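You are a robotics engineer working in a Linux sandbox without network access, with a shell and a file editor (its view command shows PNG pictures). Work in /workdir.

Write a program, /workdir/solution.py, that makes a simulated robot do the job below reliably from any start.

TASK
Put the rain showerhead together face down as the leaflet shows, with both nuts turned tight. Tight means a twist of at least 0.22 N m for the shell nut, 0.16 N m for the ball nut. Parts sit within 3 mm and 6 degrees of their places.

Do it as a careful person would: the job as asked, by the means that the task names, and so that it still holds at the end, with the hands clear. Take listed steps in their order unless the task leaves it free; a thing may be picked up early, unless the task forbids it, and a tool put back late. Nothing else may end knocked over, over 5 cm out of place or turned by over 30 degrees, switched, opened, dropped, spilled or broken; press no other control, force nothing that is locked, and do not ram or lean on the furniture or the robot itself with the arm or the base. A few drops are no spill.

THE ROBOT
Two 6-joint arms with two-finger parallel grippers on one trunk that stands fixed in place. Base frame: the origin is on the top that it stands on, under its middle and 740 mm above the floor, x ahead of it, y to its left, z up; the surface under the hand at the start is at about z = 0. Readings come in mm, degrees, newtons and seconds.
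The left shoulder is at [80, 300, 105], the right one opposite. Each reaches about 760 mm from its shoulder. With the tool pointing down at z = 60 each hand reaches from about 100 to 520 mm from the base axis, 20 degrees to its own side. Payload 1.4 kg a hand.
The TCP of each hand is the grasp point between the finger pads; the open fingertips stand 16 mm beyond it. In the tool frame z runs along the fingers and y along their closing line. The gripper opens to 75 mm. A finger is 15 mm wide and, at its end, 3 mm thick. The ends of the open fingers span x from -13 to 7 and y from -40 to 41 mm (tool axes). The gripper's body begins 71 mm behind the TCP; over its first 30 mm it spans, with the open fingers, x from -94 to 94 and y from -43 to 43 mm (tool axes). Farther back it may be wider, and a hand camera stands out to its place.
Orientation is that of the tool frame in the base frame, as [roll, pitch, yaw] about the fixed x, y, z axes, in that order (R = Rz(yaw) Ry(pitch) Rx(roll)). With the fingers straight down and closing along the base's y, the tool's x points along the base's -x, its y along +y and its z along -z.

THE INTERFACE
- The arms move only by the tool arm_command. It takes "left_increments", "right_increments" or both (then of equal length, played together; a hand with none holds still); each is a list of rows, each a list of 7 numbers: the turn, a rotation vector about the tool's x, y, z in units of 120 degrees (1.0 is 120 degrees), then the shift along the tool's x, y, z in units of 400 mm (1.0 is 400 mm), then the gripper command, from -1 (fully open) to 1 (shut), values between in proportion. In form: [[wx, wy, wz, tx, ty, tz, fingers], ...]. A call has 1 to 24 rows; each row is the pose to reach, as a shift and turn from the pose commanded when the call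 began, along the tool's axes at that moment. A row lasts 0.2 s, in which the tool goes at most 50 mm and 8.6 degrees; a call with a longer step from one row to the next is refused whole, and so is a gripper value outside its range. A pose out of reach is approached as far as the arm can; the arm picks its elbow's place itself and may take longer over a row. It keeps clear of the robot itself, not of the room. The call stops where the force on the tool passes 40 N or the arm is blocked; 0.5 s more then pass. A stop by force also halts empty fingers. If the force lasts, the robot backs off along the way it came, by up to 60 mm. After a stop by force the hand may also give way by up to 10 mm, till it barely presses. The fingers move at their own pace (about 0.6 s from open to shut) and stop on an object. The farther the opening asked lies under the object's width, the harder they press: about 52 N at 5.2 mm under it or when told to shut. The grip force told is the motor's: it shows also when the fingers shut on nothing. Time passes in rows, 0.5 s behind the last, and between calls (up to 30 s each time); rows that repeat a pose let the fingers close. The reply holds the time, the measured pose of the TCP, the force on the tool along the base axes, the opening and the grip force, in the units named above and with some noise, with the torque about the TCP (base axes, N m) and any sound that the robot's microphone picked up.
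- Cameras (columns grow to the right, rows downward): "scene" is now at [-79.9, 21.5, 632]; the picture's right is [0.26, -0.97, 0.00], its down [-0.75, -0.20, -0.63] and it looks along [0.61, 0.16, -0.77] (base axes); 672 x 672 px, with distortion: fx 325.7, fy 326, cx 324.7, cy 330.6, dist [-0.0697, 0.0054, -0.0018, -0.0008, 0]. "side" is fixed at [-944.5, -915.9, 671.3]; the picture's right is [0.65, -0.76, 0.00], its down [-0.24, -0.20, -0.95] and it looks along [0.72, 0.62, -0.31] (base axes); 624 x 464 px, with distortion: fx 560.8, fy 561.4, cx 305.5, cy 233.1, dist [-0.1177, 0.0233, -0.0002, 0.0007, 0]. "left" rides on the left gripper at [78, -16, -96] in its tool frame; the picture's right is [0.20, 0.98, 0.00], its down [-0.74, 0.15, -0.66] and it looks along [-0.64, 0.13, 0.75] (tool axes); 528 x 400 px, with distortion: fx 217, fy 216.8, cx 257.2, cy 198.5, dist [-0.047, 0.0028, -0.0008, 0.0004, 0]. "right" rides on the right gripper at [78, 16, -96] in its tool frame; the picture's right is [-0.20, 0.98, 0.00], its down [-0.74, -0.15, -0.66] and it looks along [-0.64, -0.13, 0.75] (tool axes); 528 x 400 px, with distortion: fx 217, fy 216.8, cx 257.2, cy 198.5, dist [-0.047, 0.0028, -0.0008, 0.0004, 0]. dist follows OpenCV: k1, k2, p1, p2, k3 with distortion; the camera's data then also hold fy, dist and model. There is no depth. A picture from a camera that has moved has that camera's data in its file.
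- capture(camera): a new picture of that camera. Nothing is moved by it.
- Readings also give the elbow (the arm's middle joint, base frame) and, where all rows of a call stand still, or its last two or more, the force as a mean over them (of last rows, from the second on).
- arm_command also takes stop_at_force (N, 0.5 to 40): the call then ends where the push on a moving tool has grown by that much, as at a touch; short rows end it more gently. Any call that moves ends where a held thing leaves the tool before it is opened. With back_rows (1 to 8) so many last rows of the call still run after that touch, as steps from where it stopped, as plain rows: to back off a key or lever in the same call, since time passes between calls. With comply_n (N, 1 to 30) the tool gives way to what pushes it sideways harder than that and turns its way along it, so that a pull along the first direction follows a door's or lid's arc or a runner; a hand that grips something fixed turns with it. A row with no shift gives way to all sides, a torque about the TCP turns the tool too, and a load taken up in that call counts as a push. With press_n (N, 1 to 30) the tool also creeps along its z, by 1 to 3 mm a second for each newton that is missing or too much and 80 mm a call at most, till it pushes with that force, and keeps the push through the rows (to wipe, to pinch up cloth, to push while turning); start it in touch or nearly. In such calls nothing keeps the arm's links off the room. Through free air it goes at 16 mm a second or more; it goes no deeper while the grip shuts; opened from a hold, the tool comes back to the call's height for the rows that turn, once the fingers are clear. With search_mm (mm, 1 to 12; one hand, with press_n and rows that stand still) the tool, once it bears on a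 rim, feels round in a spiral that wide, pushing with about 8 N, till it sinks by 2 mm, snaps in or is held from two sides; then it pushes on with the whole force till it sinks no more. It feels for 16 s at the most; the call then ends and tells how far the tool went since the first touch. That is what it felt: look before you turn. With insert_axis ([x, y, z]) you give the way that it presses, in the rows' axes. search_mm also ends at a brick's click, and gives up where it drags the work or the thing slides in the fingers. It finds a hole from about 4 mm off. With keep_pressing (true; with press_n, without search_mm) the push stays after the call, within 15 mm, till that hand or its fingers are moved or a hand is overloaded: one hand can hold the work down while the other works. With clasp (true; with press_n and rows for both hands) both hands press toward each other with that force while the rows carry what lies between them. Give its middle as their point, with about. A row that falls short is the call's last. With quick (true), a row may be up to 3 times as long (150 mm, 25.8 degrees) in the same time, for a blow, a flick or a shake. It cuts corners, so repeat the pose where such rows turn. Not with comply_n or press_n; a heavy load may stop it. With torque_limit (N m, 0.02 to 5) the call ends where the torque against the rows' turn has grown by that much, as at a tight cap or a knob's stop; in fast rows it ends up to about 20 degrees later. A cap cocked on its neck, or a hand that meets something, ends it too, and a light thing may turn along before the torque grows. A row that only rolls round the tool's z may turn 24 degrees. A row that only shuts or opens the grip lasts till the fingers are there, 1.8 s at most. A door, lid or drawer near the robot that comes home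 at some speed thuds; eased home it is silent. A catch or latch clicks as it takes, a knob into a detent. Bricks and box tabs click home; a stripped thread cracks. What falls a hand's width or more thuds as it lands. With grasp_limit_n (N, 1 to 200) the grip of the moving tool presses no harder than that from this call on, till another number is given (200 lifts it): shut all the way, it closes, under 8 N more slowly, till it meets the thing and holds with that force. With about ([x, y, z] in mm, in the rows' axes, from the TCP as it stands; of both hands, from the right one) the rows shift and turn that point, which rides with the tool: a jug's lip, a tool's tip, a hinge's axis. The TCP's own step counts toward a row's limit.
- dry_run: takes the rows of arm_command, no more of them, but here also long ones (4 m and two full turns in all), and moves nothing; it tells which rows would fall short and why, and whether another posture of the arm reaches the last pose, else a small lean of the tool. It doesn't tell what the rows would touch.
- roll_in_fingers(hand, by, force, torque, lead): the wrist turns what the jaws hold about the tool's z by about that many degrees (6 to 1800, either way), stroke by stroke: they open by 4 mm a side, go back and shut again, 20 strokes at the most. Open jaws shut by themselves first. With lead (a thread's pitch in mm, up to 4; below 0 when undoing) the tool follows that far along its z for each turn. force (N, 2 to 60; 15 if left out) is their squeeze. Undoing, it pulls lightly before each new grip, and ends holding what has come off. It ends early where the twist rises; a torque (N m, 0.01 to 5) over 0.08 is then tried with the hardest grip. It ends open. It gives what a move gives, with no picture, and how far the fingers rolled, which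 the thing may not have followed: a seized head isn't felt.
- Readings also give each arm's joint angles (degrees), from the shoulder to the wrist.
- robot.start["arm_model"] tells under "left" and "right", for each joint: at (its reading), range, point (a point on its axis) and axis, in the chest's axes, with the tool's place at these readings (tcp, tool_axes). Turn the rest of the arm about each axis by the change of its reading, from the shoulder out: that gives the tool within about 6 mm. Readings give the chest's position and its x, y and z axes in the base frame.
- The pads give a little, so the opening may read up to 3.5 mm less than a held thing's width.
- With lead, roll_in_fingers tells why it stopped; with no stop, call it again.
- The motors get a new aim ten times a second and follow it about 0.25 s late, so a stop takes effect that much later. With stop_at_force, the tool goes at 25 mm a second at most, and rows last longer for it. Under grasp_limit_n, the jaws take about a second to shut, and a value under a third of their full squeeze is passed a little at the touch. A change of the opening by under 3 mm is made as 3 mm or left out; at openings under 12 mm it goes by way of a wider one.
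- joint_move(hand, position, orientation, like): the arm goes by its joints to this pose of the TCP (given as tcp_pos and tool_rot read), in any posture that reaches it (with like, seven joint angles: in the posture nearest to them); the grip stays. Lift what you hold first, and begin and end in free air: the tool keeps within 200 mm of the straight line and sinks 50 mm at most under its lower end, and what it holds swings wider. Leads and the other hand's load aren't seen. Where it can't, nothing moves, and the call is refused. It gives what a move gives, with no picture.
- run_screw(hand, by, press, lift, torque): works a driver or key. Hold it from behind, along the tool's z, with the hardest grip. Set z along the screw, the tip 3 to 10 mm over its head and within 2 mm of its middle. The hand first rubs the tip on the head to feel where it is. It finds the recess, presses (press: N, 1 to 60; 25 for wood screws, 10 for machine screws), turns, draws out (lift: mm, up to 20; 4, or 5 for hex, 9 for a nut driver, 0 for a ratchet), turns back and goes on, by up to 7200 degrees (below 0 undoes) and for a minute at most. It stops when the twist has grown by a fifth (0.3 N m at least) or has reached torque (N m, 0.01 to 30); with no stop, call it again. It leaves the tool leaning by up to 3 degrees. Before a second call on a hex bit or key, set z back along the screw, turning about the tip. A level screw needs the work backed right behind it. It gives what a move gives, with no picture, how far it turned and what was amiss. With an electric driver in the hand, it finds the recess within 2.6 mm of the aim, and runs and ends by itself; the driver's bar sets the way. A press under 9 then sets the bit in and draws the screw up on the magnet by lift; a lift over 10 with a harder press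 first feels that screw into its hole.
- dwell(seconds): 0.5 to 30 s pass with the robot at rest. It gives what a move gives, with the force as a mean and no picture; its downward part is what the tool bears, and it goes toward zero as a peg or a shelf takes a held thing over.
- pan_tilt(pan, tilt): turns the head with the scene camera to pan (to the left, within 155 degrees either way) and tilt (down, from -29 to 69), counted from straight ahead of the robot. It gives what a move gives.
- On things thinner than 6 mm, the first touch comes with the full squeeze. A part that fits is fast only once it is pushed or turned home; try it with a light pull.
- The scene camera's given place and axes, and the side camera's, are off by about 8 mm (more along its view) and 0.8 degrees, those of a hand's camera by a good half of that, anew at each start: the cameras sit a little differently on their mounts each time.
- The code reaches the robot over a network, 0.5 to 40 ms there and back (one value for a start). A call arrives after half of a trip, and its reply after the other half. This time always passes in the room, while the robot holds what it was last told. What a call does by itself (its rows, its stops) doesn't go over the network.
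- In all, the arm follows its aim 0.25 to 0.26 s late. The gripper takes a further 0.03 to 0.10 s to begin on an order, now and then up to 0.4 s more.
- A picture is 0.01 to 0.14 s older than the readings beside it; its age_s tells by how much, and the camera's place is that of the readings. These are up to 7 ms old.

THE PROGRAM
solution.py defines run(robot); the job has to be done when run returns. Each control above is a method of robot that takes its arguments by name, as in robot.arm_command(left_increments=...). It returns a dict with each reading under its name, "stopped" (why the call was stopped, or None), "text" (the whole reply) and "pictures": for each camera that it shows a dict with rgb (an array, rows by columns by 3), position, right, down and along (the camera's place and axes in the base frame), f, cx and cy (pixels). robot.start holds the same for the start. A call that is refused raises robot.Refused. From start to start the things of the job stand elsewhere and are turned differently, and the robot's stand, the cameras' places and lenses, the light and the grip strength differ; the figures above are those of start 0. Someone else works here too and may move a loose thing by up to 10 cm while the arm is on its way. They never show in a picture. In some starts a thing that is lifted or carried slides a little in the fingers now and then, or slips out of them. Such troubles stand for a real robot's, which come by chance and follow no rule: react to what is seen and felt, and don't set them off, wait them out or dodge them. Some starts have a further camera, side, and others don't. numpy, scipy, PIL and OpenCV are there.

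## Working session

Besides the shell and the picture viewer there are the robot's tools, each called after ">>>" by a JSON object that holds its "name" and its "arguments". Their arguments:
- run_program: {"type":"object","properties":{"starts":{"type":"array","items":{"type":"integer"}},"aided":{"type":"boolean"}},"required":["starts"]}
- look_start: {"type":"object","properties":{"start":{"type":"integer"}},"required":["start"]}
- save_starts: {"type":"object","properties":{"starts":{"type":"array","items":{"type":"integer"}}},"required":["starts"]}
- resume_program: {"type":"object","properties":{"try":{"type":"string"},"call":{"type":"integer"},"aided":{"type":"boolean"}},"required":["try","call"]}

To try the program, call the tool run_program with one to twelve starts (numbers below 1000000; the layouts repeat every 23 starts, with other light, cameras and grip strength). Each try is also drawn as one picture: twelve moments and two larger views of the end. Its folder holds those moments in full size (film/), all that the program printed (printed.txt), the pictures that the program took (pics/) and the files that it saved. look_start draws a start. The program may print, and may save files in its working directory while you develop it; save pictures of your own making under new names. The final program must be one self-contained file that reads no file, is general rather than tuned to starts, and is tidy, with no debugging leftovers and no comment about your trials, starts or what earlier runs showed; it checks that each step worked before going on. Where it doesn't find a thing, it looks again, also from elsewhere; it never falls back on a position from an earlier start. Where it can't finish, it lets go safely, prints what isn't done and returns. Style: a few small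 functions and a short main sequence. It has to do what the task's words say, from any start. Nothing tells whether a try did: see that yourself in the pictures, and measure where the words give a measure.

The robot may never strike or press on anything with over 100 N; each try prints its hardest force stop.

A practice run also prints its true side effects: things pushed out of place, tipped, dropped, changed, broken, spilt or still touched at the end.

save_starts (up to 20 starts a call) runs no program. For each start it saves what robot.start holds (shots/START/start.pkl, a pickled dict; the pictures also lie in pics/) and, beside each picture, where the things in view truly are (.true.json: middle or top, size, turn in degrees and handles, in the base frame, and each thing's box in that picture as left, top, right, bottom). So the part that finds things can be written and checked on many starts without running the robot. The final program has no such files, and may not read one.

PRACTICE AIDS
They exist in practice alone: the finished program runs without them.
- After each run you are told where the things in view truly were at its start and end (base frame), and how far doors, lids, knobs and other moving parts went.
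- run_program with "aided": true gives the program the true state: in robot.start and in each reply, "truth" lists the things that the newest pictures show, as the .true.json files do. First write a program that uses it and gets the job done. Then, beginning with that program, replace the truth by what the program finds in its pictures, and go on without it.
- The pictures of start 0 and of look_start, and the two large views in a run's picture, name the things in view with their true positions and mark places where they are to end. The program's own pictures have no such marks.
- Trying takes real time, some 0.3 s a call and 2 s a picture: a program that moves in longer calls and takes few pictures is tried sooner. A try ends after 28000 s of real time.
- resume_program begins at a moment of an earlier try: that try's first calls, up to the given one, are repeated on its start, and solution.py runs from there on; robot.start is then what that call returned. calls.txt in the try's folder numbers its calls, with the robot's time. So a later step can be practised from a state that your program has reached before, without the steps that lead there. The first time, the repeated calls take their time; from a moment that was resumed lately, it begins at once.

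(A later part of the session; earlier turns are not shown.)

```bash
cd /workdir && cat src/e_arm.py
```

```text
from d_world import *

# -------------------------------------------------------------------- arms

FRICTION = np.array([0.4, 0.38, 0.55, 0.75, 0.6, 0.6])    # how far a joint trails its aim
BINDING = np.array([0, 0.08, 0.08, 0.5, 0.5, 0.5])        # and how much farther for each N m
STIFFNESS = np.repeat([1.4, 0.175], 3)                    # N m for each degree short of its aim
OFFSET = np.array([0, 0.7, 1.0, 3.5, 2.0, 4.0])           # how far its zero may be out
SAG = np.array([0, 0.04, 0.04, 0.35, 0.7, 0.3])           # how far it gives for each N m
BACKLASH = np.array([0.11, 0.04, 0, 0.05, 0.09, 0.09])
WANDER = np.array([0.08, 0.06, 0.06, 0.1, 0.1, 0.1])      # what these leave unexplained
WRIST_DRAG = 0.26                                         # N m that a pressing hand may lose in rolling
FIXTURES = [(0, 0, 50, 700)] + [(x, y, 72, 150) for x, y, _ in BASES.values()]    # x, y, radius, height


def camera_pose(data):
    U, _, V = np.linalg.svd(np.array([data["right"], data["down"], data["along"]], float).T)
    return pose(data["position"], U @ V)


def eased(*stops, pace=1.0):
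    """A path through sets of joint angles that slows down gently at each."""
    path = []
    for start, end in zip(stops, stops[1:]):
        distance, angle = norm(difference(forward(start), forward(end)).reshape(2, 3))
        count = int(max(distance / 40, np.abs(end - start).max() / 9, angle / 10) / pace) + 2 * (end is not start)
        path += [start + (end - start) * (1 - np.cos(np.pi * (k + 1) / count)) / 2 for k in range(count)]
    return path or [stops[-1]]


def above(T, height):
    """A pose, as counted from the arm's foot, raised by that height; near the shoulder it also moves outward."""
    return pose(height * (UP + heading(bearing(T[:3, 3])) * (norm(T[:2, 3]) < 185) / 4)) @ T


class Arm(Body):
    """An arm; as a body it is the tool frame, where it truly is."""

    def __init__(self, world, robot, hand):
        self.robot, self.hand, self.base = robot, hand, BASES[hand]
        self.inward = -np.sign(self.base[1])
        foot = Body(world, pose(self.base, turn([0.15, -0.9, 0])), [12, 8, 5, 0.3, 0.4, 0.7])
        super().__init__(world, np.eye(4), np.r_[OFFSET, SAG / 2 + 0.02, [0.04] * 6, WANDER], foot)
        self.errors = np.array([np.zeros(6), SAG, -BACKLASH, np.zeros(6)])
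        self.lead, self.least_kick = np.array([-FRICTION, FRICTION]), np.array([[1.3, 1.1]] * 2)
        self.q = self.aim = self.angles(robot.start)
        self.side, self.fingers, self.load = np.zeros(6), -1.0, None
        self.read(robot.start)
        mount = inverse(pose(self.base) @ forward(self.q)) @ camera_pose(robot.start["pictures"][hand])
        self.camera = Body(world, mount, [3.5, 3.5, 7, 0.35, 0.35, 0.35], self)

    def angles(self, reply):
        R = Rotation.from_euler("xyz", reply[self.hand + "_tool_rot"], degrees=True).as_matrix()
        return joints_for(pose(reply[self.hand + "_tcp_pos"] - self.base, R))

    def read(self, reply):
        q = self.angles(reply)
        kept = 0.95 * np.exp(-np.abs(q - self.q) / 15)
        scale = np.ones(len(self.world.spread))
        scale[self.slot][-6:] = kept
        self.world.spread *= np.outer(scale, scale)
        self.errors[3] *= kept
        self.loosen(np.r_[np.zeros(18), WANDER * np.sqrt(1 - kept ** 2)])
        self.side, self.q = self.causes(q)[2], q
        self.gap, self.squeeze = reply[self.hand + "_finger_gap"], reply[self.hand + "_gripper_force"]
        self.adjust(np.zeros(24))

    def causes(self, q):
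        return np.array([np.ones(6), gravity_torques(q), np.clip(self.side + (q - self.q) / 0.2, -1, 1), np.ones(6)])

    def true_angles(self, q):
        return q + np.sum(self.errors * self.causes(q), axis=0)

    def adjust(self, change):
        self.errors += change.reshape(4, 6)
        self.T = forward(self.true_angles(self.q))
        return np.eye(24)

    def freedom(self):
        q = self.true_angles(self.q)
        J = np.array([difference(self.T, forward(q + step)) for step in np.eye(6) * 0.01]).T * 100
        return np.hstack([J * cause for cause in self.causes(self.q)])

    def pose_at(self, q):
        return self.parent.T @ forward(self.true_angles(q))

    def joints_to(self, T):
        wanted = joints_for(inverse(self.parent.T) @ T)
        q = wanted - (self.true_angles(self.q) - self.q)
        return q + wanted - self.true_angles(q)

    def look(self, *parts):
        """Takes a picture and learns from the parts; gives those that were found."""
        self.picture = Picture(self.robot.capture(camera=self.hand)["pictures"][self.hand])
        return self.world.observe(self.picture, self.camera, parts)

    def links(self):
        joints = np.vstack([np.zeros(3), chain(self.q)[0][:4]]) + self.base
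        joints = np.vstack([joints, apply(self.pose(), [(-44, 0, -105), (70, 0, -120)])])
        centres = np.linspace(joints[:-1], joints[1:], 8).reshape(-1, 3)
        return Balls(np.c_[centres, np.tile([55, 48, 48, 42, 42, 25], 8)])

    def room(self, q, gap=None, ignore=()):
        """The least distance from the hand at q, and what it holds, to anything else."""
        balls = gripper_balls(self.gap if gap is None else gap, self.inward)
        if self.load:
            rim = apply(self.load.T, circle(self.load.shape.radius * 0.9, 0)[::2, :3])
            balls = np.vstack([balls, np.c_[rim, np.zeros(len(rim))], np.r_[self.load.T[:3, 3], 0]])
        centres, radii = apply(self.pose_at(q), balls[:, :3]), balls[:, 3]
        posts = FIXTURES[:1]
        for part in self.world.parts:
            if part.known and part not in ignore and not part.hangs_from(self):
                x, y, z = part.position()
                posts += [(x, y, radius, z + height) for radius, height in part.shape.tiers]
        for other in self.world.arms:
            if other is not self and other not in ignore:
                theirs = gripper_balls(other.gap, other.inward)
                posts += [(x, y, radius + 60, 500) for (x, y, _), radius in zip(apply(other.pose(), theirs[:, :3]), theirs[:, 3])]
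        posts = np.array(posts)
        beside, over = norm(centres[:, None, :2] - posts[:, :2]) - posts[:, 2], centres[:, 2:] - posts[:, 3]
        shoulder, elbow = chain(q)[0][:2]
        limbs = apply(self.parent.T, [UP * 30, UP * 70, *np.linspace(shoulder, elbow, 8)])
        to_limbs = (norm(centres[:, None] - limbs).min(1) - 45 - radii)[radii > 0]
        to_table = centres[:, 2] + 25 * (balls[:, 2] > -40)
        to_backdrop = self.world.before_backdrop(centres) + centres[:, 2] / 4
        return min(to_limbs.min(), np.min([np.maximum(beside, over).min(1), to_table, to_backdrop] - radii))

    def clears_body(self, path):
        """Whether the robot lets the hand take a path, also somewhat nearer to its own foot or to the mast."""
        poses = [forward(path[round(k)]) for k in np.linspace(0, len(path) - 1, 25)[1:]]
        for post in (np.zeros(3), -self.base):
            ways = np.array([(post - T[:3, 3]) * [1, 1, 0] for T in poses])
            if norm(ways).min() < 220:
                nearer = [joints_for(pose(min(2 * k, 9) * unit(ways[k])) @ T) for k, T in enumerate(poses)]
                if "robot's body" in self.robot.dry_run(**self.rows(nearer))["text"]:
                    return False
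        return True

    def rows(self, aims):
        steps = np.array([difference(forward(self.aim), forward(q)) for q in aims])
        return {self.hand + "_increments": np.c_[steps[:, 3:] / 120, steps[:, :3] / 400, [self.fingers] * len(aims)].tolist()}

    def call(self, control, **arguments):
        try:
            reply = getattr(self.robot, control)(**arguments)
        except self.robot.Refused as refusal:
            self.aim = self.q
            raise Trouble(f"the {self.hand} arm refused: {refusal}") from refusal
        for arm in self.world.arms:
            arm.read(reply)
        return reply

    def set_aim(self, aim):
        """Aims at joint angles outright, whatever the arm was aiming at before."""
        T = pose(self.base) @ forward(aim)
        angles = Rotation.from_matrix(T[:3, :3]).as_euler("xyz", degrees=True)
        self.call("joint_move", hand=self.hand, position=T[:3, 3].tolist(), orientation=angles.tolist())
        self.aim = aim

    def play(self, aims, **options):
        aims = np.clip(aims, JOINT_LOW, JOINT_HIGH)
        for chunk in np.array_split(aims, (len(aims) + 23) // 24):
            reply = self.call("arm_command", **self.rows(chunk), **options)
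            self.aim = chunk[-1]
            if reply["stopped"] or "out of reach" in reply["text"]:
                self.set_aim(self.q)
                raise Trouble(f"the {self.hand} arm stopped: {reply['stopped'] or 'out of reach'}")

    def led(self, q, sides):
        """The aim that takes the joints to q when they come from these sides."""
        return q + self.lead.mean(0) + sides * (np.ptp(self.lead, axis=0) / 2 + BINDING * np.abs(gravity_torques(q)))

    def follow(self, path, free=True):
        """Goes through joint angles, leading each joint by its friction; in free air that is learnt anew."""
        path = np.vstack([self.q, path])
        steps = np.diff(path, axis=0)
        sides = np.sign(steps) * (np.ptp(path, axis=0) > 0.25)
        aims = [self.led(path[0], 0.6 * sides[0]), *map(self.led, path[1:], sides)]
        self.play(aims + aims[-1:], quick=True)
        if free:
            if np.any(np.abs(self.q - path[-1]) > np.repeat([1.3, 2.5], 3)):
                self.set_aim(self.aim)
            if np.any(norm(difference(forward(self.q), forward(path[-1])).reshape(2, 3)) > [32, 7]):
                self.set_aim(self.q)
                raise Trouble(f"something is in the way of the {self.hand} arm")
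            trail = self.aim - self.q - np.outer([-1, 1], BINDING * np.abs(gravity_torques(self.q)))
            moved = self.q - path[-min(len(path), 5)]
            self.lead += 0.3 * (trail - self.lead) * [moved < -0.3, moved > 0.3]
            self.lead = np.clip([np.minimum(self.lead[0], trail[0] + 0.2), np.maximum(self.lead[1], trail[1] - 0.2)], -2, 2)

    def straight(self, T, pace=12.0, free=True):
        start = self.pose()
        change = difference(start, T)
        count = int(max(norm(change[:3]) / pace, norm(change[3:]) / 6)) + 2
        self.follow([self.joints_to(nudged(start, change * (k + 1) / count)) for k in range(count)], free)

    def lifted(self, q, height):
        """Joint angles with the TCP at least that high: straight above, or else by leaning back."""
        T = forward(q)
        rise = height - T[2, 3]
        if rise < 5:
            return q
        higher = joints_for(above(T, rise))
        if spare_travel(higher) > 3 and higher[2] > 25:
            return higher
        return self.lifted(q - [0, 4, 0, 1, 0, 0], height)

    def drawn_in(self, q, reach):
        """Joint angles with the hand drawn in to about that reach, to swing round."""
        T = forward(q)
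        ways = np.arange(norm(T[:2, 3]) - reach, 45, -20)
        nearer = [joints_for(pose(-heading(bearing(T[:3, 3])) * way) @ T) for way in ways]
        return next((each for each in nearer if each[2] < 145), q)

    def routes(self, goal, height):
        """The stops on the way to the goal, to swing round at that height: drawn in, or in the posture of either end."""
        hanging = self.position()[2] - self.load.position()[2] if self.load else TIP[2]
        start, end = (self.lifted(q, height + hanging) for q in (self.q, goal))
        swings = [[self.drawn_in(q, reach) for q in (start, end)] for reach in (345, 290)]
        swings += [[np.r_[start[0], end[1:]]], [np.r_[end[0], start[1:]]]]
        direct = [[]] * bool(height == 0 or abs(end[0] - start[0]) < 12)
        return [[self.q, start, *stops, end, goal] for stops in direct + swings * (height > 0)]

    def travel(self, T):
        """Goes to T over or round whatever is in the way."""
        goal, best, most = self.joints_to(T), None, -ANY
        needed = min(18, self.room(self.q) - 2, self.room(goal) - 2)
        heights = (0, 52, 75, 100, 125, 150, 175)[int(norm((T - self.pose())[:2, 3]) > 50):]
        for stops in (stops for height in heights for stops in self.routes(goal, height)):
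            path = eased(*stops, pace=0.5)
            room = min(needed, *map(self.room, path))
            if room > most and not self.clears_body(path):
                room -= 100
            if room > most:
                best, most = stops, room
            if room == needed:
                break
        self.follow(eased(*best, pace=0.6 if self.load else 1))

    def wrist_correction(self, T, point):
        """The turns of shoulder, wrist pitch and wrist yaw that take a point of the tool to where T has it."""
        here = apply(self.pose(), point)
        q = self.true_angles(self.q)
        J = np.array([apply(self.parent.T @ forward(q + 0.1 * np.eye(6)[j]), point) - here for j in (1, 3, 4)]).T * 10
        turns = np.linalg.solve(J, apply(T, point) - here)
        return turns, turns * norm(J.T)

    def poise(self, T, point, height, tolerance):
        """Waits that high over T, so that the shoulder alone brings the point down on its place."""
        for attempt in range(14):
            turns, misses = self.wrist_correction(T, point)
            goal = self.pose_at(self.joints_to(T) - [0, height * turns[0] / misses[0], 0, 0, 0, 0])
            askew = np.abs(difference(self.pose(), goal)[3:]).max()
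            if misses[0] < 2 or attempt < 4 and (askew > 1.5 or abs(misses[0] - height) > 3 or norm(misses[1:]) > 5):
                self.straight(goal)
            elif np.abs(misses[1:]).max() > tolerance:
                self.nudge(np.clip(turns[1:], -0.8, 0.8) * (np.abs(misses[1:]) > 0.7 * tolerance))
            else:
                break

    def nudge(self, turns):
        """Pitches and yaws the wrist a little. A joint can't creep, so it gets a short kick."""
        start, still, sides = self.pose(), self.led(self.q, 0), np.sign(turns)
        which = (sides > 0).astype(int), [0, 1]
        kick = np.r_[0, 0, 0, sides * self.least_kick[which] + 2.3 * turns, 0]
        self.play([still, still + kick, still], quick=True)
        short = (turns + self.wrist_correction(start, TIP)[0][1:]) * sides
        self.least_kick[which] = np.clip(self.least_kick[which] + np.clip(1.5 * short, -0.3, 0.3), 0.5, 2.5)

    def height_over(self, T, point):
        return (apply(self.pose(), point) - apply(T, point))[2]

    def dip(self, T, point, beyond=0.0):
        """Lowers the shoulder till the point is as low as T has it, or beyond; gives the height left."""
        turns, misses = self.wrist_correction(raised(T, -beyond), point)
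        self.follow([self.q + [0, turns[0] * share, 0, 0, 0, 0] for share in (0.4, 0.75, 1)], free=not beyond)
        return self.height_over(T, point)

    def rise(self, height):
        """Goes up, as far as it can, till the TCP is that high."""
        for lift in np.arange(height - self.position()[2], 3, -5):
            T = pose(self.base) @ above(pose(-self.base) @ self.pose(), lift)
            if spare_travel(self.joints_to(T)) > 0:
                return self.straight(T)

    def pressing(self, q, point, force):
        """How far the aim has to lie beyond q for a point of the tool to press down with that force."""
        heights = [apply(self.pose_at(q + step), point)[2] for step in np.eye(7, 6)]
        return -force * np.degrees(np.subtract(heights[:6], heights[6])) / 1000 / STIFFNESS

    def bear_down(self, path, force):
        """Goes through joint angles while the fingertips press down with that force."""
        aims = [self.led(q, sides) + self.pressing(q, TIP, force) for q, sides in zip(path[1:], np.sign(np.diff(path, axis=0)))]
        self.play(aims + aims[-1:], quick=True)

    def relax(self):
        self.play(np.linspace(self.aim, self.led(self.q, 0), 4)[1:], quick=True)

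    def press(self, T, point, force):
        """Presses down toward T and eases off; gives the height left."""
        q = self.joints_to(T)
        self.play(np.linspace(self.aim, self.led(q, 0) + self.pressing(q, point, force), 6)[[1, 2, 3, 4, 5, 5]], quick=True)
        left = self.height_over(T, point)
        self.relax()
        return left

    def open(self, gap=75.0):
        """Opens the fingers, and only then lifts the limit on their squeeze."""
        was_shut, self.fingers = self.fingers == 1, 1 - min(gap, 75) / 37.5
        if was_shut:
            self.play([self.aim])
        self.play([self.aim] * 2, grasp_limit_n=200)

    def shut(self, force):
        self.fingers = 1.0
        self.play([self.aim] * 3, grasp_limit_n=force)


def rest(arm):
    facing = -5 * arm.inward
    T = pointing(arm.base + heading(facing) * 190 + UP * 140, facing, 10)
    if norm(T[:3, 3] - arm.position()) > 20:
        arm.travel(T)
```

```bash
cd /workdir && cat src/f_survey.py
```

```text
from e_arm import *

# ---------------------------------------------------------- finding things

FROM_BASE = np.min([norm(TABLE - base) for base in BASES.values()], axis=0)
WORK_SPOT = np.array([230.0, 0.0, 0.0])    # both hands reach it from straight above

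# The share of its marks that has to agree before a patch is taken for the part.
PROOF = {"face plate": 0.44, "jet ring": 0.56, "spreader disc": 0.64, "back shell": 0.7,
         "shell nut": 0.7, "ball seat": 0.68, "ball joint": 0.55, "ball nut": 0.65, "inlet strainer": 0.48}

# How far a part may be tilted after a fall: cocked on something, on its side or upside down.
TILTS = {"spreader disc": (9, 18), "back shell": (9, 18), "flow limiter": (90, 180), "ball seat": (90,),
         "ball joint": (95,), "ball nut": (90, 180), "inlet strainer": (66, 90, 180)}

# Outlooks for a hand's camera: the arm's swing and the hand's twist toward the middle, its lean and its reach.
NEAR_OUTLOOKS = [(15, 20, 0, 230), (40, -40, 5, 230), (25, 50, 20, 260), (-5, -25, 15, 270)]
FAR_OUTLOOKS = [(-30, 0, 10, 200), (-70, 0, 10, 200), (-70, 80, 0, 190), (-20, 95, 0, 190), (5, 0, 30, 340),
                (50, 50, 0, 200), (50, -95, 0, 190), (0, -95, 0, 190)]


class Head(Body):
    """The head with the scene camera."""

    def __init__(self, world, robot):
        super().__init__(world, np.eye(4), np.zeros(6))
        self.robot, self.camera = robot, Body(world, np.eye(4), [6, 6, 10, 0.6, 0.6, 0.6], self)

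    def pan(self, angle):
        self.robot.pan_tilt(pan=angle, tilt=52)

    def look(self, *parts):
        data = self.robot.capture(camera="scene")["pictures"]["scene"]
        self.reset(camera_pose(data), [1, 1, 1, 0.1, 0.1, 0.1])
        self.picture = Picture(data)
        return self.world.observe(self.picture, self.camera, parts)


def calibrate_mount(arm):
    """Finds how the camera sits on the hand from the outline of the fingers, held up against the room."""
    facing = 15 * arm.inward
    arm.follow(eased(arm.q, joints_for(pointing(heading(facing) * 230 + UP * 330, facing, 65))))
    for depths in (np.arange(-18, 19, 3), [0]):
        arm.look()
        expected, H = arm.seen_from(arm.camera)
        spread = H @ arm.world.spread @ H.T
        marks = mirrored(FINGER_EDGES + np.eye(7)[1] * arm.gap / 2)
        tries = [arm.picture.slide(raised(expected, depth), marks, spread) for depth in depths]
        found = arm.picture.refine(max(tries, key=lambda each: each[1])[0], marks, expected, spread)
        if found.agreement > 0.6:
            arm.world.learn(arm, arm.camera, found.T, found.information, found.tug)


def ring_mean(image, inner, outer):
    reach = int(outer / CELL) + 1
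    distance = np.hypot(*np.mgrid[-reach:reach + 1, -reach:reach + 1]) * CELL
    kernel = ramp(distance, outer + 1.5, outer - 1.5) * ramp(distance, inner - 2, inner + 1)
    return cv2.filter2D(np.float32(image), -1, kernel / kernel.sum())


def clearance(world, places, but=()):
    """How far places on the table are from the nearest thing."""
    things = FIXTURES + [(*part.position()[:2], part.shape.radius, 0) for part in world.parts
                         if part.known and part.parent is None and part not in but]
    distances = [norm(places[..., :2] - [x, y]) - radius for x, y, radius, _ in things]
    return np.min([*distances, world.before_backdrop(places)], axis=0)


def is_vacant(part, places):
    """Whether a part may lie at these places. After a fall it may lie over smaller ones."""
    smaller = [each for each in part.world.parts if part.upset and each.shape.radius < part.shape.radius - 30]
    return clearance(part.world, places, smaller) > (4 if part.upset else part.shape.radius / 3)


def patches(eye, part):
    """The likeliest places for a part, with a score: patches of its size and colour with bare table round them."""
    picture, shape = eye.picture, part.shape
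    height = min(0.7 * shape.height, 20) if shape.radius < 30 else 7
    points = apply(inverse(eye.camera.pose()), TABLE.reshape(-1, 3) + UP * height)
    shown = (picture.shows(points) & (norm(points) < (3 + shape.radius / 75) * picture.focal[0])).reshape(FROM_BASE.shape)
    pixels = picture.project(points).reshape(*shown.shape, 2)
    _, saturation, value = cv2.split(cv2.cvtColor(sample(picture.soft, pixels), cv2.COLOR_RGB2HSV))
    level = np.median(np.r_[value[shown & (FROM_BASE < 500) & (TABLE[..., 0] > 100)], 60])
    grey, bright = ramp(saturation, 0.3, 0.15) * shown, ramp(value / level, 1.4, 1.9)
    bare = grey * (1 - bright)
    if shape.colour == "black":
        like = ramp(value * ring_mean(bare, 30, 50) / (ring_mean(value * bare, 30, 50) + 0.01), 0.97, 0.8) * bare
    elif shape.colour:
        like = picture.likeness(shape.colour, pixels) * shown
    else:
        like = np.maximum(bright, ramp(sample(picture.slope, pixels) / level, 0.04, 0.1)) * cv2.erode(grey, np.ones((3, 3)))
        like *= cv2.dilate(bright * grey, np.ones((int(shape.radius / 2) | 1,) * 2))
    rim = shape.radius + 4 + height * 0.8
    inside = ring_mean(like, shape.profile[:, 0].min() * (height < 10), 24 if shape.slab else shape.radius)
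    around = ring_mean(bare * (1 - like), rim, rim + 12) / np.maximum(ring_mean(shown, rim, rim + 12), 0.7)
    score = np.minimum(inside, 0.5 + inside / 3) * ramp(around, 0.3, 1) * (FROM_BASE < 870)
    peaks = (score == ndimage.maximum_filter(score, int(shape.radius / CELL) + 9)) & (score > 0.25)
    peaks[peaks] = shown[peaks] & is_vacant(part, TABLE[peaks])
    peaks[peaks] = eye.world.in_sight(TABLE[peaks] + UP * height, eye.camera.position())
    best = np.argsort(-score[peaks])[:8 if shape.slab else 4]
    return zip(score[peaks][best], TABLE[peaks][best])


def lies(part, place):
    """The poses in which a part may lie at a place."""
    return [part.shape.resting(place, angle, direction) for angle in (0, *TILTS.get(part.name, ()) * part.upset)
            for direction in range(0, 360, max(540 // (angle % 180 or 1), 10))]


def leeway(T):
    """How uncertain the height and the tilt are of a part that lies like this."""
    return 4 if 1 < tilt(T) < 45 else 0.05


def try_at(eye, part, T, slack=2):
    """Fits a part that is not found yet to the picture, as lying about at T."""
    period, loose = part.shape.period, max(leeway(T), 1)
    part.reset(inverse(eye.camera.pose()) @ T, np.zeros(6), eye.camera)
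    part.stir(slack + part.shape.radius / 12, loose, loose, period or 5)
    part.loosen_along(np.r_[inverse(part.T)[:3, 3] * 0.015, 0, 0, 0])
    part.known = True
    yaws = np.arange(0, period or 1, 12) - period / 2
    found = part.world.match(eye.picture, eye.camera, part, np.outer(yaws, np.eye(6)[5]))
    part.forget()
    return found


def adopt(eye, part, T, found):
    """Takes the part to be where it was found, lying like T."""
    seen = eye.camera.pose() @ found.T
    part.reset(part.shape.resting(apply(seen, part.shape.middle), round(tilt(T)), bearing(seen[:3, 1]) - 90), np.zeros(6))
    part.stir(50, leeway(T) * 2, leeway(T), 20)
    part.world.learn(part, eye.camera, found.T, found.information, found.tug)
    part.known = bool(is_vacant(part, part.position()))


def discover(eye):
    """Looks in the eye's newest picture for the parts that are not found yet."""
    world, finds = eye.world, []
    for name, part in {part.name: part for part in world.missing()}.items():
        for score, place in patches(eye, part):
            doubts = sum(name == other and norm(place - where) < 25 for other, where in world.doubts)
            needed = PROOF.get(name, 0.55) + max(0.65 - score, 0) / 2 + 0.1 * (doubts + ramp(world.beyond_table(place), 80, 160))
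            for T in lies(part, place):
                found = try_at(eye, part, T)
                if found and found.colour > 0.5 and len(found.marks) > 0.45 * len(part.shape.marks):
                    finds.append((found.agreement - needed - 0.08 * (tilt(T) > 1), name, T, found))
    for merit, name, T, found in sorted(finds, key=lambda each: -each[0]):
        part = next((part for part in world.missing() if part.name == name), None)
        if merit > 0 and part and is_vacant(part, apply(eye.camera.pose() @ found.T, part.shape.middle)):
            adopt(eye, part, T, found)


def scan(eye):
    """Takes a picture, gets its bearings from the parts that it knows, and looks for the others."""
    def order(part):
        return part.shape.colour not in HUES, part.name == "nozzle pad", norm(part.position() - eye.camera.position())

    eye.look(*sorted((part for part in eye.world.parts if part.known and part.parent is None and
                      (order(part)[2] < 520 or isinstance(eye, Head) and not order(part)[0])), key=order))
    discover(eye)


def scan_from_head(world, pans=(5, 45, -35)):
    for pan in pans:
        if world.missing():
            world.head.pan(pan)
            scan(world.head)


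def scan_from_hand(arm, swing, twist, lean, reach):
    arm.fingers = -1.0
    arm.travel(pointing(arm.base + heading(swing * arm.inward) * reach + UP * 150, (swing + twist) * arm.inward, lean))
    scan(arm)


def map_backdrop(head):
    """Maps where the leaflet and the wall rise from the table: they are bright, and far larger than any part."""
    head.pan(0)
    head.look(*[part for part in head.world.parts if part.known and part.shape.colour in HUES])
    pixels = head.picture.project(apply(inverse(head.camera.pose()), TABLE.reshape(-1, 3)))
    value = sample(head.picture.soft, pixels.reshape(*FROM_BASE.shape, 2)).max(2)
    between_arms = (TABLE[..., 0] > 300) & (np.abs(TABLE[..., 1]) < 0.8 * TABLE[..., 0])
    level = np.median(value[norm(TABLE - WORK_SPOT) < 250])
    bright = ring_mean((value > 1.6 * level) & between_arms & (clearance(head.world, TABLE) > 8), 0, 9) > 0.5
    bright = cv2.morphologyEx(np.uint8(ndimage.binary_fill_holes(bright)), cv2.MORPH_OPEN, cv2.getStructuringElement(cv2.MORPH_ELLIPSE, (11, 11)))
    _, labels, sizes, _ = cv2.connectedComponentsWithStats(bright)
    tall = (bright > 0) & (sizes[labels, cv2.CC_STAT_AREA] > (180 / CELL) ** 2)
    head.world.backdrop = CELL * (ndimage.distance_transform_edt(~tall) - ndimage.distance_transform_edt(tall))


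def search(world):
    """Looks from more and more places till every part is found."""
    for arm in world.arms:
        rest(arm)
    scan_from_head(world)
    for arm in world.arms:
        for outlook in FAR_OUTLOOKS + NEAR_OUTLOOKS:
            if world.missing():
                scan_from_hand(arm, *outlook)
                scan_from_head(world, [-35 * arm.inward])
        rest(arm)


def survey(world):
    """Finds the parts, and by them how far the arms' readings are out."""
    starts = [arm.robot.start[arm.hand + "_tcp_pos"] for arm in world.arms]
    for arm in world.arms:
        arm.set_aim(arm.q - [0, 4, 0, 0, 0, 0])
        calibrate_mount(arm)
        rest(arm)
    scan_from_head(world)
    for arm in world.arms:
        for outlook in NEAR_OUTLOOKS:
            scan_from_hand(arm, *outlook)
        rest(arm)
    search(world)
    map_backdrop(world.head)
    corners = [part.position() for part in world.parts if part.known] + starts + list(BASES.values())
    world.table = ConvexHull(np.array(corners)[:, :2]).equations
```

```bash
cd /workdir && cat src/g_handling.py
```

```text
from f_survey import *

# ---------------------------------------------------------------- handling

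# How a part is held: its width there, the height of the fingertips, the force,
# how much wider the fingers open for it, and how far beside its axis they close.
Grip = namedtuple("Grip", "width height force play beside", defaults=(20, 0))
GRIPS = {
    "face plate": Grip(26, 56, 45), "jet ring": Grip(48, 3, 8), "nozzle pad": Grip(12.5, 10.5, 6),
    "spreader disc": Grip(39.7, 5.5, 30), "stem seal": Grip(7, 3.9, 10, 10, 15.4), "back shell": Grip(42, 25, 40),
    "shell nut": Grip(42, 3.5, 50), "flow limiter": Grip(18, 6, 15), "ball seat": Grip(25.8, 2, 10),
    "ball joint": Grip(20.6, 23, 25), "ball nut": Grip(35, 12, 50), "inlet strainer": Grip(19, 9.5, 15),
}
SOFTNESS = {"jet ring": 0.0058, "nozzle pad": 0.009}    # share of the width for each newton
Grasp = namedtuple("Grasp", "cost facing lean arm")
LEANS = (15, 25, 0, 35, 42, 47, 55, -10, -20)    # the first suits best


def other_arm(arm):
    return next(each for each in arm.world.arms if each is not arm)


def awkwardness(arm, T, gap=None, ignore=()):
    """How near the pose is to the joints' ends or to other things; over 100 it won't do."""
    q = arm.joints_to(T)
    spare = min(spare_travel(q), (q[2] - 12) / 6)
    if spare < 1:
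        return 1000 - spare
    room = arm.room(q, gap, [*ignore, *arm.world.arms])
    return 3 * max(8 - spare, 0) + 3 * max(10 - room, 0) + 100 * (room < 0) + abs(q[5]) / 10 + abs(q[4]) / 5


def grasp_pose(part, facing, lean):
    """The tool pose that holds a part, and the point of the tool that lies on its axis."""
    grip = GRIPS[part.name]
    if part.has_fallen():
        point, pinch = np.maximum(apply(part.pose(), UP * (grip.height + 2)), [-ANY, -ANY, 9]), TIP - 4 * UP
        return pointing(point, facing, lean) @ pose(-pinch), pinch
    pinch = TIP + [lean / 12, grip.beside, 0]
    height = grip.height + (5.7 - abs(pinch[0])) * np.sin(np.radians(abs(lean)))
    T = pointing(apply(part.pose(), UP * height), facing, lean) @ pose(-pinch)
    return raised(T, grip.beside * slope_across(part, T)), pinch


def slope_across(part, T):
    """How steeply a cocked part falls along the closing line of a tool pose."""
    return part.pose()[:3, 2] @ T[:3, 1]


def choose_grasp(part, leans, later):
    """The grasp that suits best, both here and, as later(arm, held) rates it, where the part goes."""
    world, gap, grasps = part.world, GRIPS[part.name].width + GRIPS[part.name].play, []
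    for arm in world.arms:
        way = part.position() - arm.base
        twists = np.arange(-105, 106, 15) + part.has_fallen() * wrap(bearing(part.pose()[:3, 2]) - bearing(way), 15)
        for lean, twist in product(leans, twists) if part.position()[1] * arm.inward < 120 else ():
            T = grasp_pose(part, bearing(way) + twist, lean)[0]
            cost = abs(lean - leans[0]) / 2 + norm(way) / 40 + 30 * (norm(way) > 330 + 4 * lean)
            cost += 15 * sum(norm(difference(T, other)) < 25 for other in world.failed_grasps)
            cost += awkwardness(arm, T, gap, world.assembly() if part.parent else [part])
            cost += 120 * abs(slope_across(part, T) - norm(part.pose()[:2, 2]) * bool(GRIPS[part.name].beside))
            grasps.append((Grasp(cost, bearing(way) + twist, lean, arm), T))
    best = Grasp(200 + 50 * part.has_fallen(), 0, 0, None)
    for grasp, T in sorted(grasps, key=lambda each: each[0].cost):
        if grasp.cost < best.cost:
            arm = grasp.arm
            cost = grasp.cost + later(arm, inverse(T) @ part.pose())
            if cost < best.cost and any(arm.clears_body(eased(*stops)) for stops in arm.routes(arm.joints_to(T), 60)):
                best = grasp._replace(cost=cost)
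    return best


def landmarks(part):
    """The things near a part by which a camera gets its bearings."""
    if part.parent or part is part.world.plate:
        return [each for each in part.world.assembly() if each is not part]
    others = [each for each in part.world.parts if each.known and each.parent is None and each is not part]
    return sorted(others, key=lambda each: norm(each.position() - part.position()))[:4]


def jostled(world, distance):
    world.plate.loosen([distance, distance, 0, 0, 0, min(distance, 10)])


def sight(arm, part):
    """Finds the part, or what it bears, in the hand's newest picture, about where it is thought to be."""
    world = arm.world
    borne = [each for each in world.done if each.parent is part]
    for slack in (3, 9):
        part.stir(slack, slack / 5, slack / 9, 12)
        if world.observe(arm.picture, arm.camera, [part, *borne]):
            return
    if not borne:
        raise part.doubted("not where it was")
    jostled(world, 35)
    raise Trouble("the work is not where it was")


def hover(arm, T, part):
    arm.travel(arm.pose_at(arm.lifted(arm.joints_to(T), part.position()[2] + part.shape.height + 45)))


def examine(part):
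    """Looks from two sides at how a part lies."""
    def evidence(found):
        return (found.agreement - found.surprise / 150 - 0.4) * len(found.marks) if found and found.colour > 0.5 else 0

    poses, across = lies(part, part.position()), np.zeros(3)
    weights = 6 * np.eye(len(poses))[0]
    for _ in range(2):
        part.reset(poses[0], np.zeros(6))
        _, facing, lean, arm = choose_grasp(part, LEANS, lambda arm, held: 60 * abs(held[1, :3] @ across))
        if not arm:
            raise part.doubted("out of reach")
        view = grasp_pose(part, facing, lean)[0]
        rest(other_arm(arm))
        part.known, arm.fingers, across = True, -1.0, view[:3, 1]
        hover(arm, view, part)
        arm.look(*landmarks(part) * int(arm.q[2] > 55))
        finds = [try_at(arm, part, T, 5) for T in poses]
        weights += [evidence(found) for found in finds]
    best = weights.argmax()
    if weights[best] < 16 or not finds[best]:
        raise part.doubted("not where it was")
    adopt(arm, part, poses[best], finds[best])
    part.upset = part.has_fallen()


def close_on(arm, part, facing, lean):
    T, pinch = grasp_pose(part, facing, lean)
    left = -ANY
    for attempt in range(6):
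        if left < 0:
            arm.poise(T, pinch, 6, 0.8)
        left = arm.dip(raised(T, -0.5), pinch)
        if abs(left) < 1.8 + 0.3 * attempt:
            break
    arm.shut(GRIPS[part.name].force)
    if not grips(arm, part):
        raise Trouble(f"the fingers did not close on the {part.name}")


def grips(arm, part):
    return max(GRIPS[part.name].width - 8, 2) < arm.gap < GRIPS[part.name].width + 1.5


def take_hold(part, grasp):
    _, facing, lean, arm = grasp
    grip = GRIPS[part.name]
    rest(other_arm(arm))
    T = grasp_pose(part, facing, lean)[0]
    arm.world.failed_grasps.append(T)
    part.upset = True
    hover(arm, T, part)
    arm.open()
    arm.look(*landmarks(part) * int(arm.q[2] > 55))
    sight(arm, part)
    arm.fingers = 1 - (grip.width + grip.play) / 37.5
    arm.poise(*grasp_pose(part, facing, lean), 6, 5)
    arm.look()
    sight(arm, part)
    close_on(arm, part, facing, lean)
    arm.world.failed_grasps.pop()
    part.attach(arm)
    arm.load = part
    part.loosen([1, 1, 0.5, 2, 2, 2])
    part.squash = SOFTNESS.get(part.name, 0) * max(arm.squeeze, 2.2 * (grip.width - arm.gap) - 1.3)
    is_centred(arm, part)
    return arm


def pick(part, grasp):
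    arm = take_hold(part, grasp)
    arm.follow(eased(arm.q, arm.lifted(arm.q, arm.T[2, 3] + 35)))
    arm.look()
    check_load(arm)
    return arm


def is_centred(arm, part):
    """Takes in that the fingers have brought the part in line with them and midway between them."""
    axis = part.T[:3, 2]
    part.T = pose(TIP, turn(np.degrees(np.cross(axis, unit(axis * [1, 0, 1]))))) @ pose(-TIP) @ part.T
    grip, across = GRIPS[part.name], part.T[1, :3]
    contact = UP * (grip.height + 3)
    slope = np.r_[across, np.radians(np.cross(contact, across))] / 0.4
    arm.world.learn(part, arm, part.T, np.outer(slope, slope), -slope * (apply(part.T, contact)[1] - grip.beside) / 0.4)


def check_load(arm):
    """Finds in the hand's newest picture how the part sits in the fingers, in which it may have slid."""
    part, world = arm.load, arm.world
    if not grips(arm, part):
        raise Trouble(f"the {part.name} is not in the hand")
    motions, best, to_beat = carried(inverse(part.T) @ pose(0.7 * TIP)).T, None, 0
    for slack, swings, needed in ((0.3, [0], 0), (2, [0], 0.5), (5, range(-30, 31, 10), 0.62)):
        for motion in (motions[0], motions[2], 2 * motions[4]):
            part.loosen_along(motion * slack)
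        found = world.match(arm.picture, arm.camera, part, np.outer(swings, motions[4]))
        if found and found.good and found.agreement > max(needed, to_beat) and found.surprise < 10 and len(found.marks) > 4 * slack:
            best, to_beat = found, found.agreement + 0.08 + 5 / len(found.marks)
        if best is found if best else slack < 5:
            spread = world.spread.copy()
        if not found or to_beat > 0.85:
            break
    world.spread = spread
    if best:
        world.learn(part, arm.camera, best.T, best.information, best.tug)


def overhang(arm):
    """How far the held part reaches below the fingertips."""
    return apply(inverse(arm.load.T), FINGER)[:, 2].min()


def let_go(arm, parent=None):
    part, arm.load = arm.load, None
    part.attach(parent)
    part.squash = 0.0
    part.loosen([1, 1, 1.5, 2, 2, 2])
    arm.open(GRIPS[part.name].width + 0.7 * GRIPS[part.name].play)


def holding(arm, T):
    """The tool pose that has the held part at T, and the point of the tool under the part's middle."""
    return T @ inverse(arm.load.T), arm.load.T[:3, 3]


def best_stance(arm, part, held, place):
    """The cost and the pose in which a part, held like this, is best set down at a place.

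    One that has fallen over is left to tip the last degrees by itself: onto its foot, or else ready for another grasp.
    """
    stances, angles = [], (0, 12, 90, 104) if part.has_fallen() else (0,)
    for angle, direction, spin in product(angles, range(-180, 180, 20), (90, -90)[:len(angles)]):
        T = part.shape.resting(place, angle, bearing(arm.base - place) + direction) @ upright(0, spin - bearing(held[1]))
        if angle < 90 or abs(direction) <= 100:
            cost = angle + abs(direction) / 5 * (angle >= 90)
            stances.append((cost + awkwardness(arm, T @ inverse(held), GRIPS[part.name].width + 15, [part]), T))
    return min(stances, key=lambda each: each[0])


def set_down(arm, place):
    part, was_fallen = arm.load, arm.load.has_fallen()
    T = best_stance(arm, part, part.T, place)[1]
    arm.travel(holding(arm, raised(T, 25))[0])
    arm.look()
    check_load(arm)
    arm.poise(*holding(arm, T), 6, 5)
    arm.dip(*holding(arm, T), beyond=2)
    let_go(arm)
    arm.rise(part.shape.height + 45)
    if not was_fallen:
        part.assume(None, part.shape.resting(part.position(), 0, bearing(part.T[:3, 0])), [ANY, ANY, 0.1, 0.05, 0.05, ANY])
        arm.look()
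        sight(arm, part)
        part.upset = False


def free_spot(arm, part):
    """The cost and the place of a spot on the table that is free, handy and out of the way."""
    world, radius = arm.world, part.shape.radius
    places = np.array([arm.base + heading(swing) * reach for reach in range(200, 400, 15) for swing in range(-100, 101, 3)])
    room = clearance(world, places, [part]) - radius
    if part is not world.plate:
        room = np.minimum(room, norm(places - WORK_SPOT) - 95 - radius)
    outside = world.beyond_table(places) + radius - 30
    costs = (np.maximum(55 - room, 0) + 1000 * (room < 12) + 2 * np.maximum(outside, 0)
             + np.abs(norm(places - arm.base) - 280) / 8 + norm(places - part.position()) / 60)
    return costs.min(), places[costs.argmin()]


def drag_nearer(part):
    """Draws a part that is too far for a grasp toward an arm, with the shut fingers pressed on its top.

    A wide part is hooked by its bore. A narrow one would tip that way, so it is pressed on its far rim.
    """
    world, wide = part.world, part.shape.radius > 60
    arm = min(world.arms, key=lambda arm: norm(part.position() - arm.base))
    way = part.position() - arm.base
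    beyond = unit(way) * (-5 if wide else part.shape.profile[:, 0].max() + 4)

    def touching(lean, roll):
        top = apply(part.pose(), UP * (part.shape.height - 3 * wide)) + beyond
        return pointing(top, bearing(way), lean) @ upright(0, roll) @ pose(-TIP)

    def cost(lean, roll, pull):
        shifts = np.outer([0, 0.25, 0.5, 0.75, 1], pull)
        scraping = max(part.shape.radius + 15 - clearance(world, part.position() + shifts[1:], [part]).min(), 0)
        return max(awkwardness(arm, pose(shift) @ touching(lean, roll), 0, [part]) for shift in shifts) + lean / 2 + 2 * scraping

    pulls = [heading(bearing(way) + aside) * -np.clip(norm(way) - 625, 60, 160) for aside in (0, 12, -12, 25, -25)]
    *stance, pull = min(product(range(45, 80 if wide else 70, 5), (-90, 90), pulls), key=lambda each: cost(*each))
    if cost(*stance, pull) > 500:
        raise Trouble(f"the {part.name} is out of reach")
    rest(other_arm(arm))
    rest(arm)
    arm.shut(20)
    hover(arm, touching(*stance), part)
    arm.look()
    sight(arm, part)
    T = touching(*stance)
    arm.poise(T, TIP, 10, 2)
    arm.dip(T, TIP, beyond=1)
    arm.bear_down([arm.q, *[arm.joints_to(pose(pull * share) @ T) for share in np.linspace(0, 1, 20) ** 1.5]], 4)
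    arm.relax()
    arm.rise(part.shape.height + 45)
    rest(arm)
    part.forget()
    part.upset |= not wide
    search(world)


def move(part, spots):
    """Moves a part on the table; spots gives each arm's cost and place for it."""
    def later(arm, held):
        return spots[arm][0] + best_stance(arm, part, held, spots[arm][1])[0]

    grasp = choose_grasp(part, LEANS + (-30, -36) * part.has_fallen(), later)
    if not grasp.arm:
        raise Trouble(f"the {part.name} is out of reach")
    set_down(pick(part, grasp), spots[grasp.arm][1])


def put_aside(part):
    move(part, {arm: free_spot(arm, part) for arm in part.world.arms})


def make_ready(part):
    """Makes sure that a part on the table is within reach and has not fallen over."""
    for _ in range(7):
        if not part.known:
            raise Trouble(f"the {part.name} is nowhere to be seen")
        if min(norm(part.position() - base) for base in BASES.values()) > 675:
            drag_nearer(part)
        elif part.upset and part.name in TILTS and not part.parent:
            examine(part)
            if part.has_fallen():
                put_aside(part)
        else:
            return
    raise Trouble(f"the {part.name} can't be got hold of")
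```

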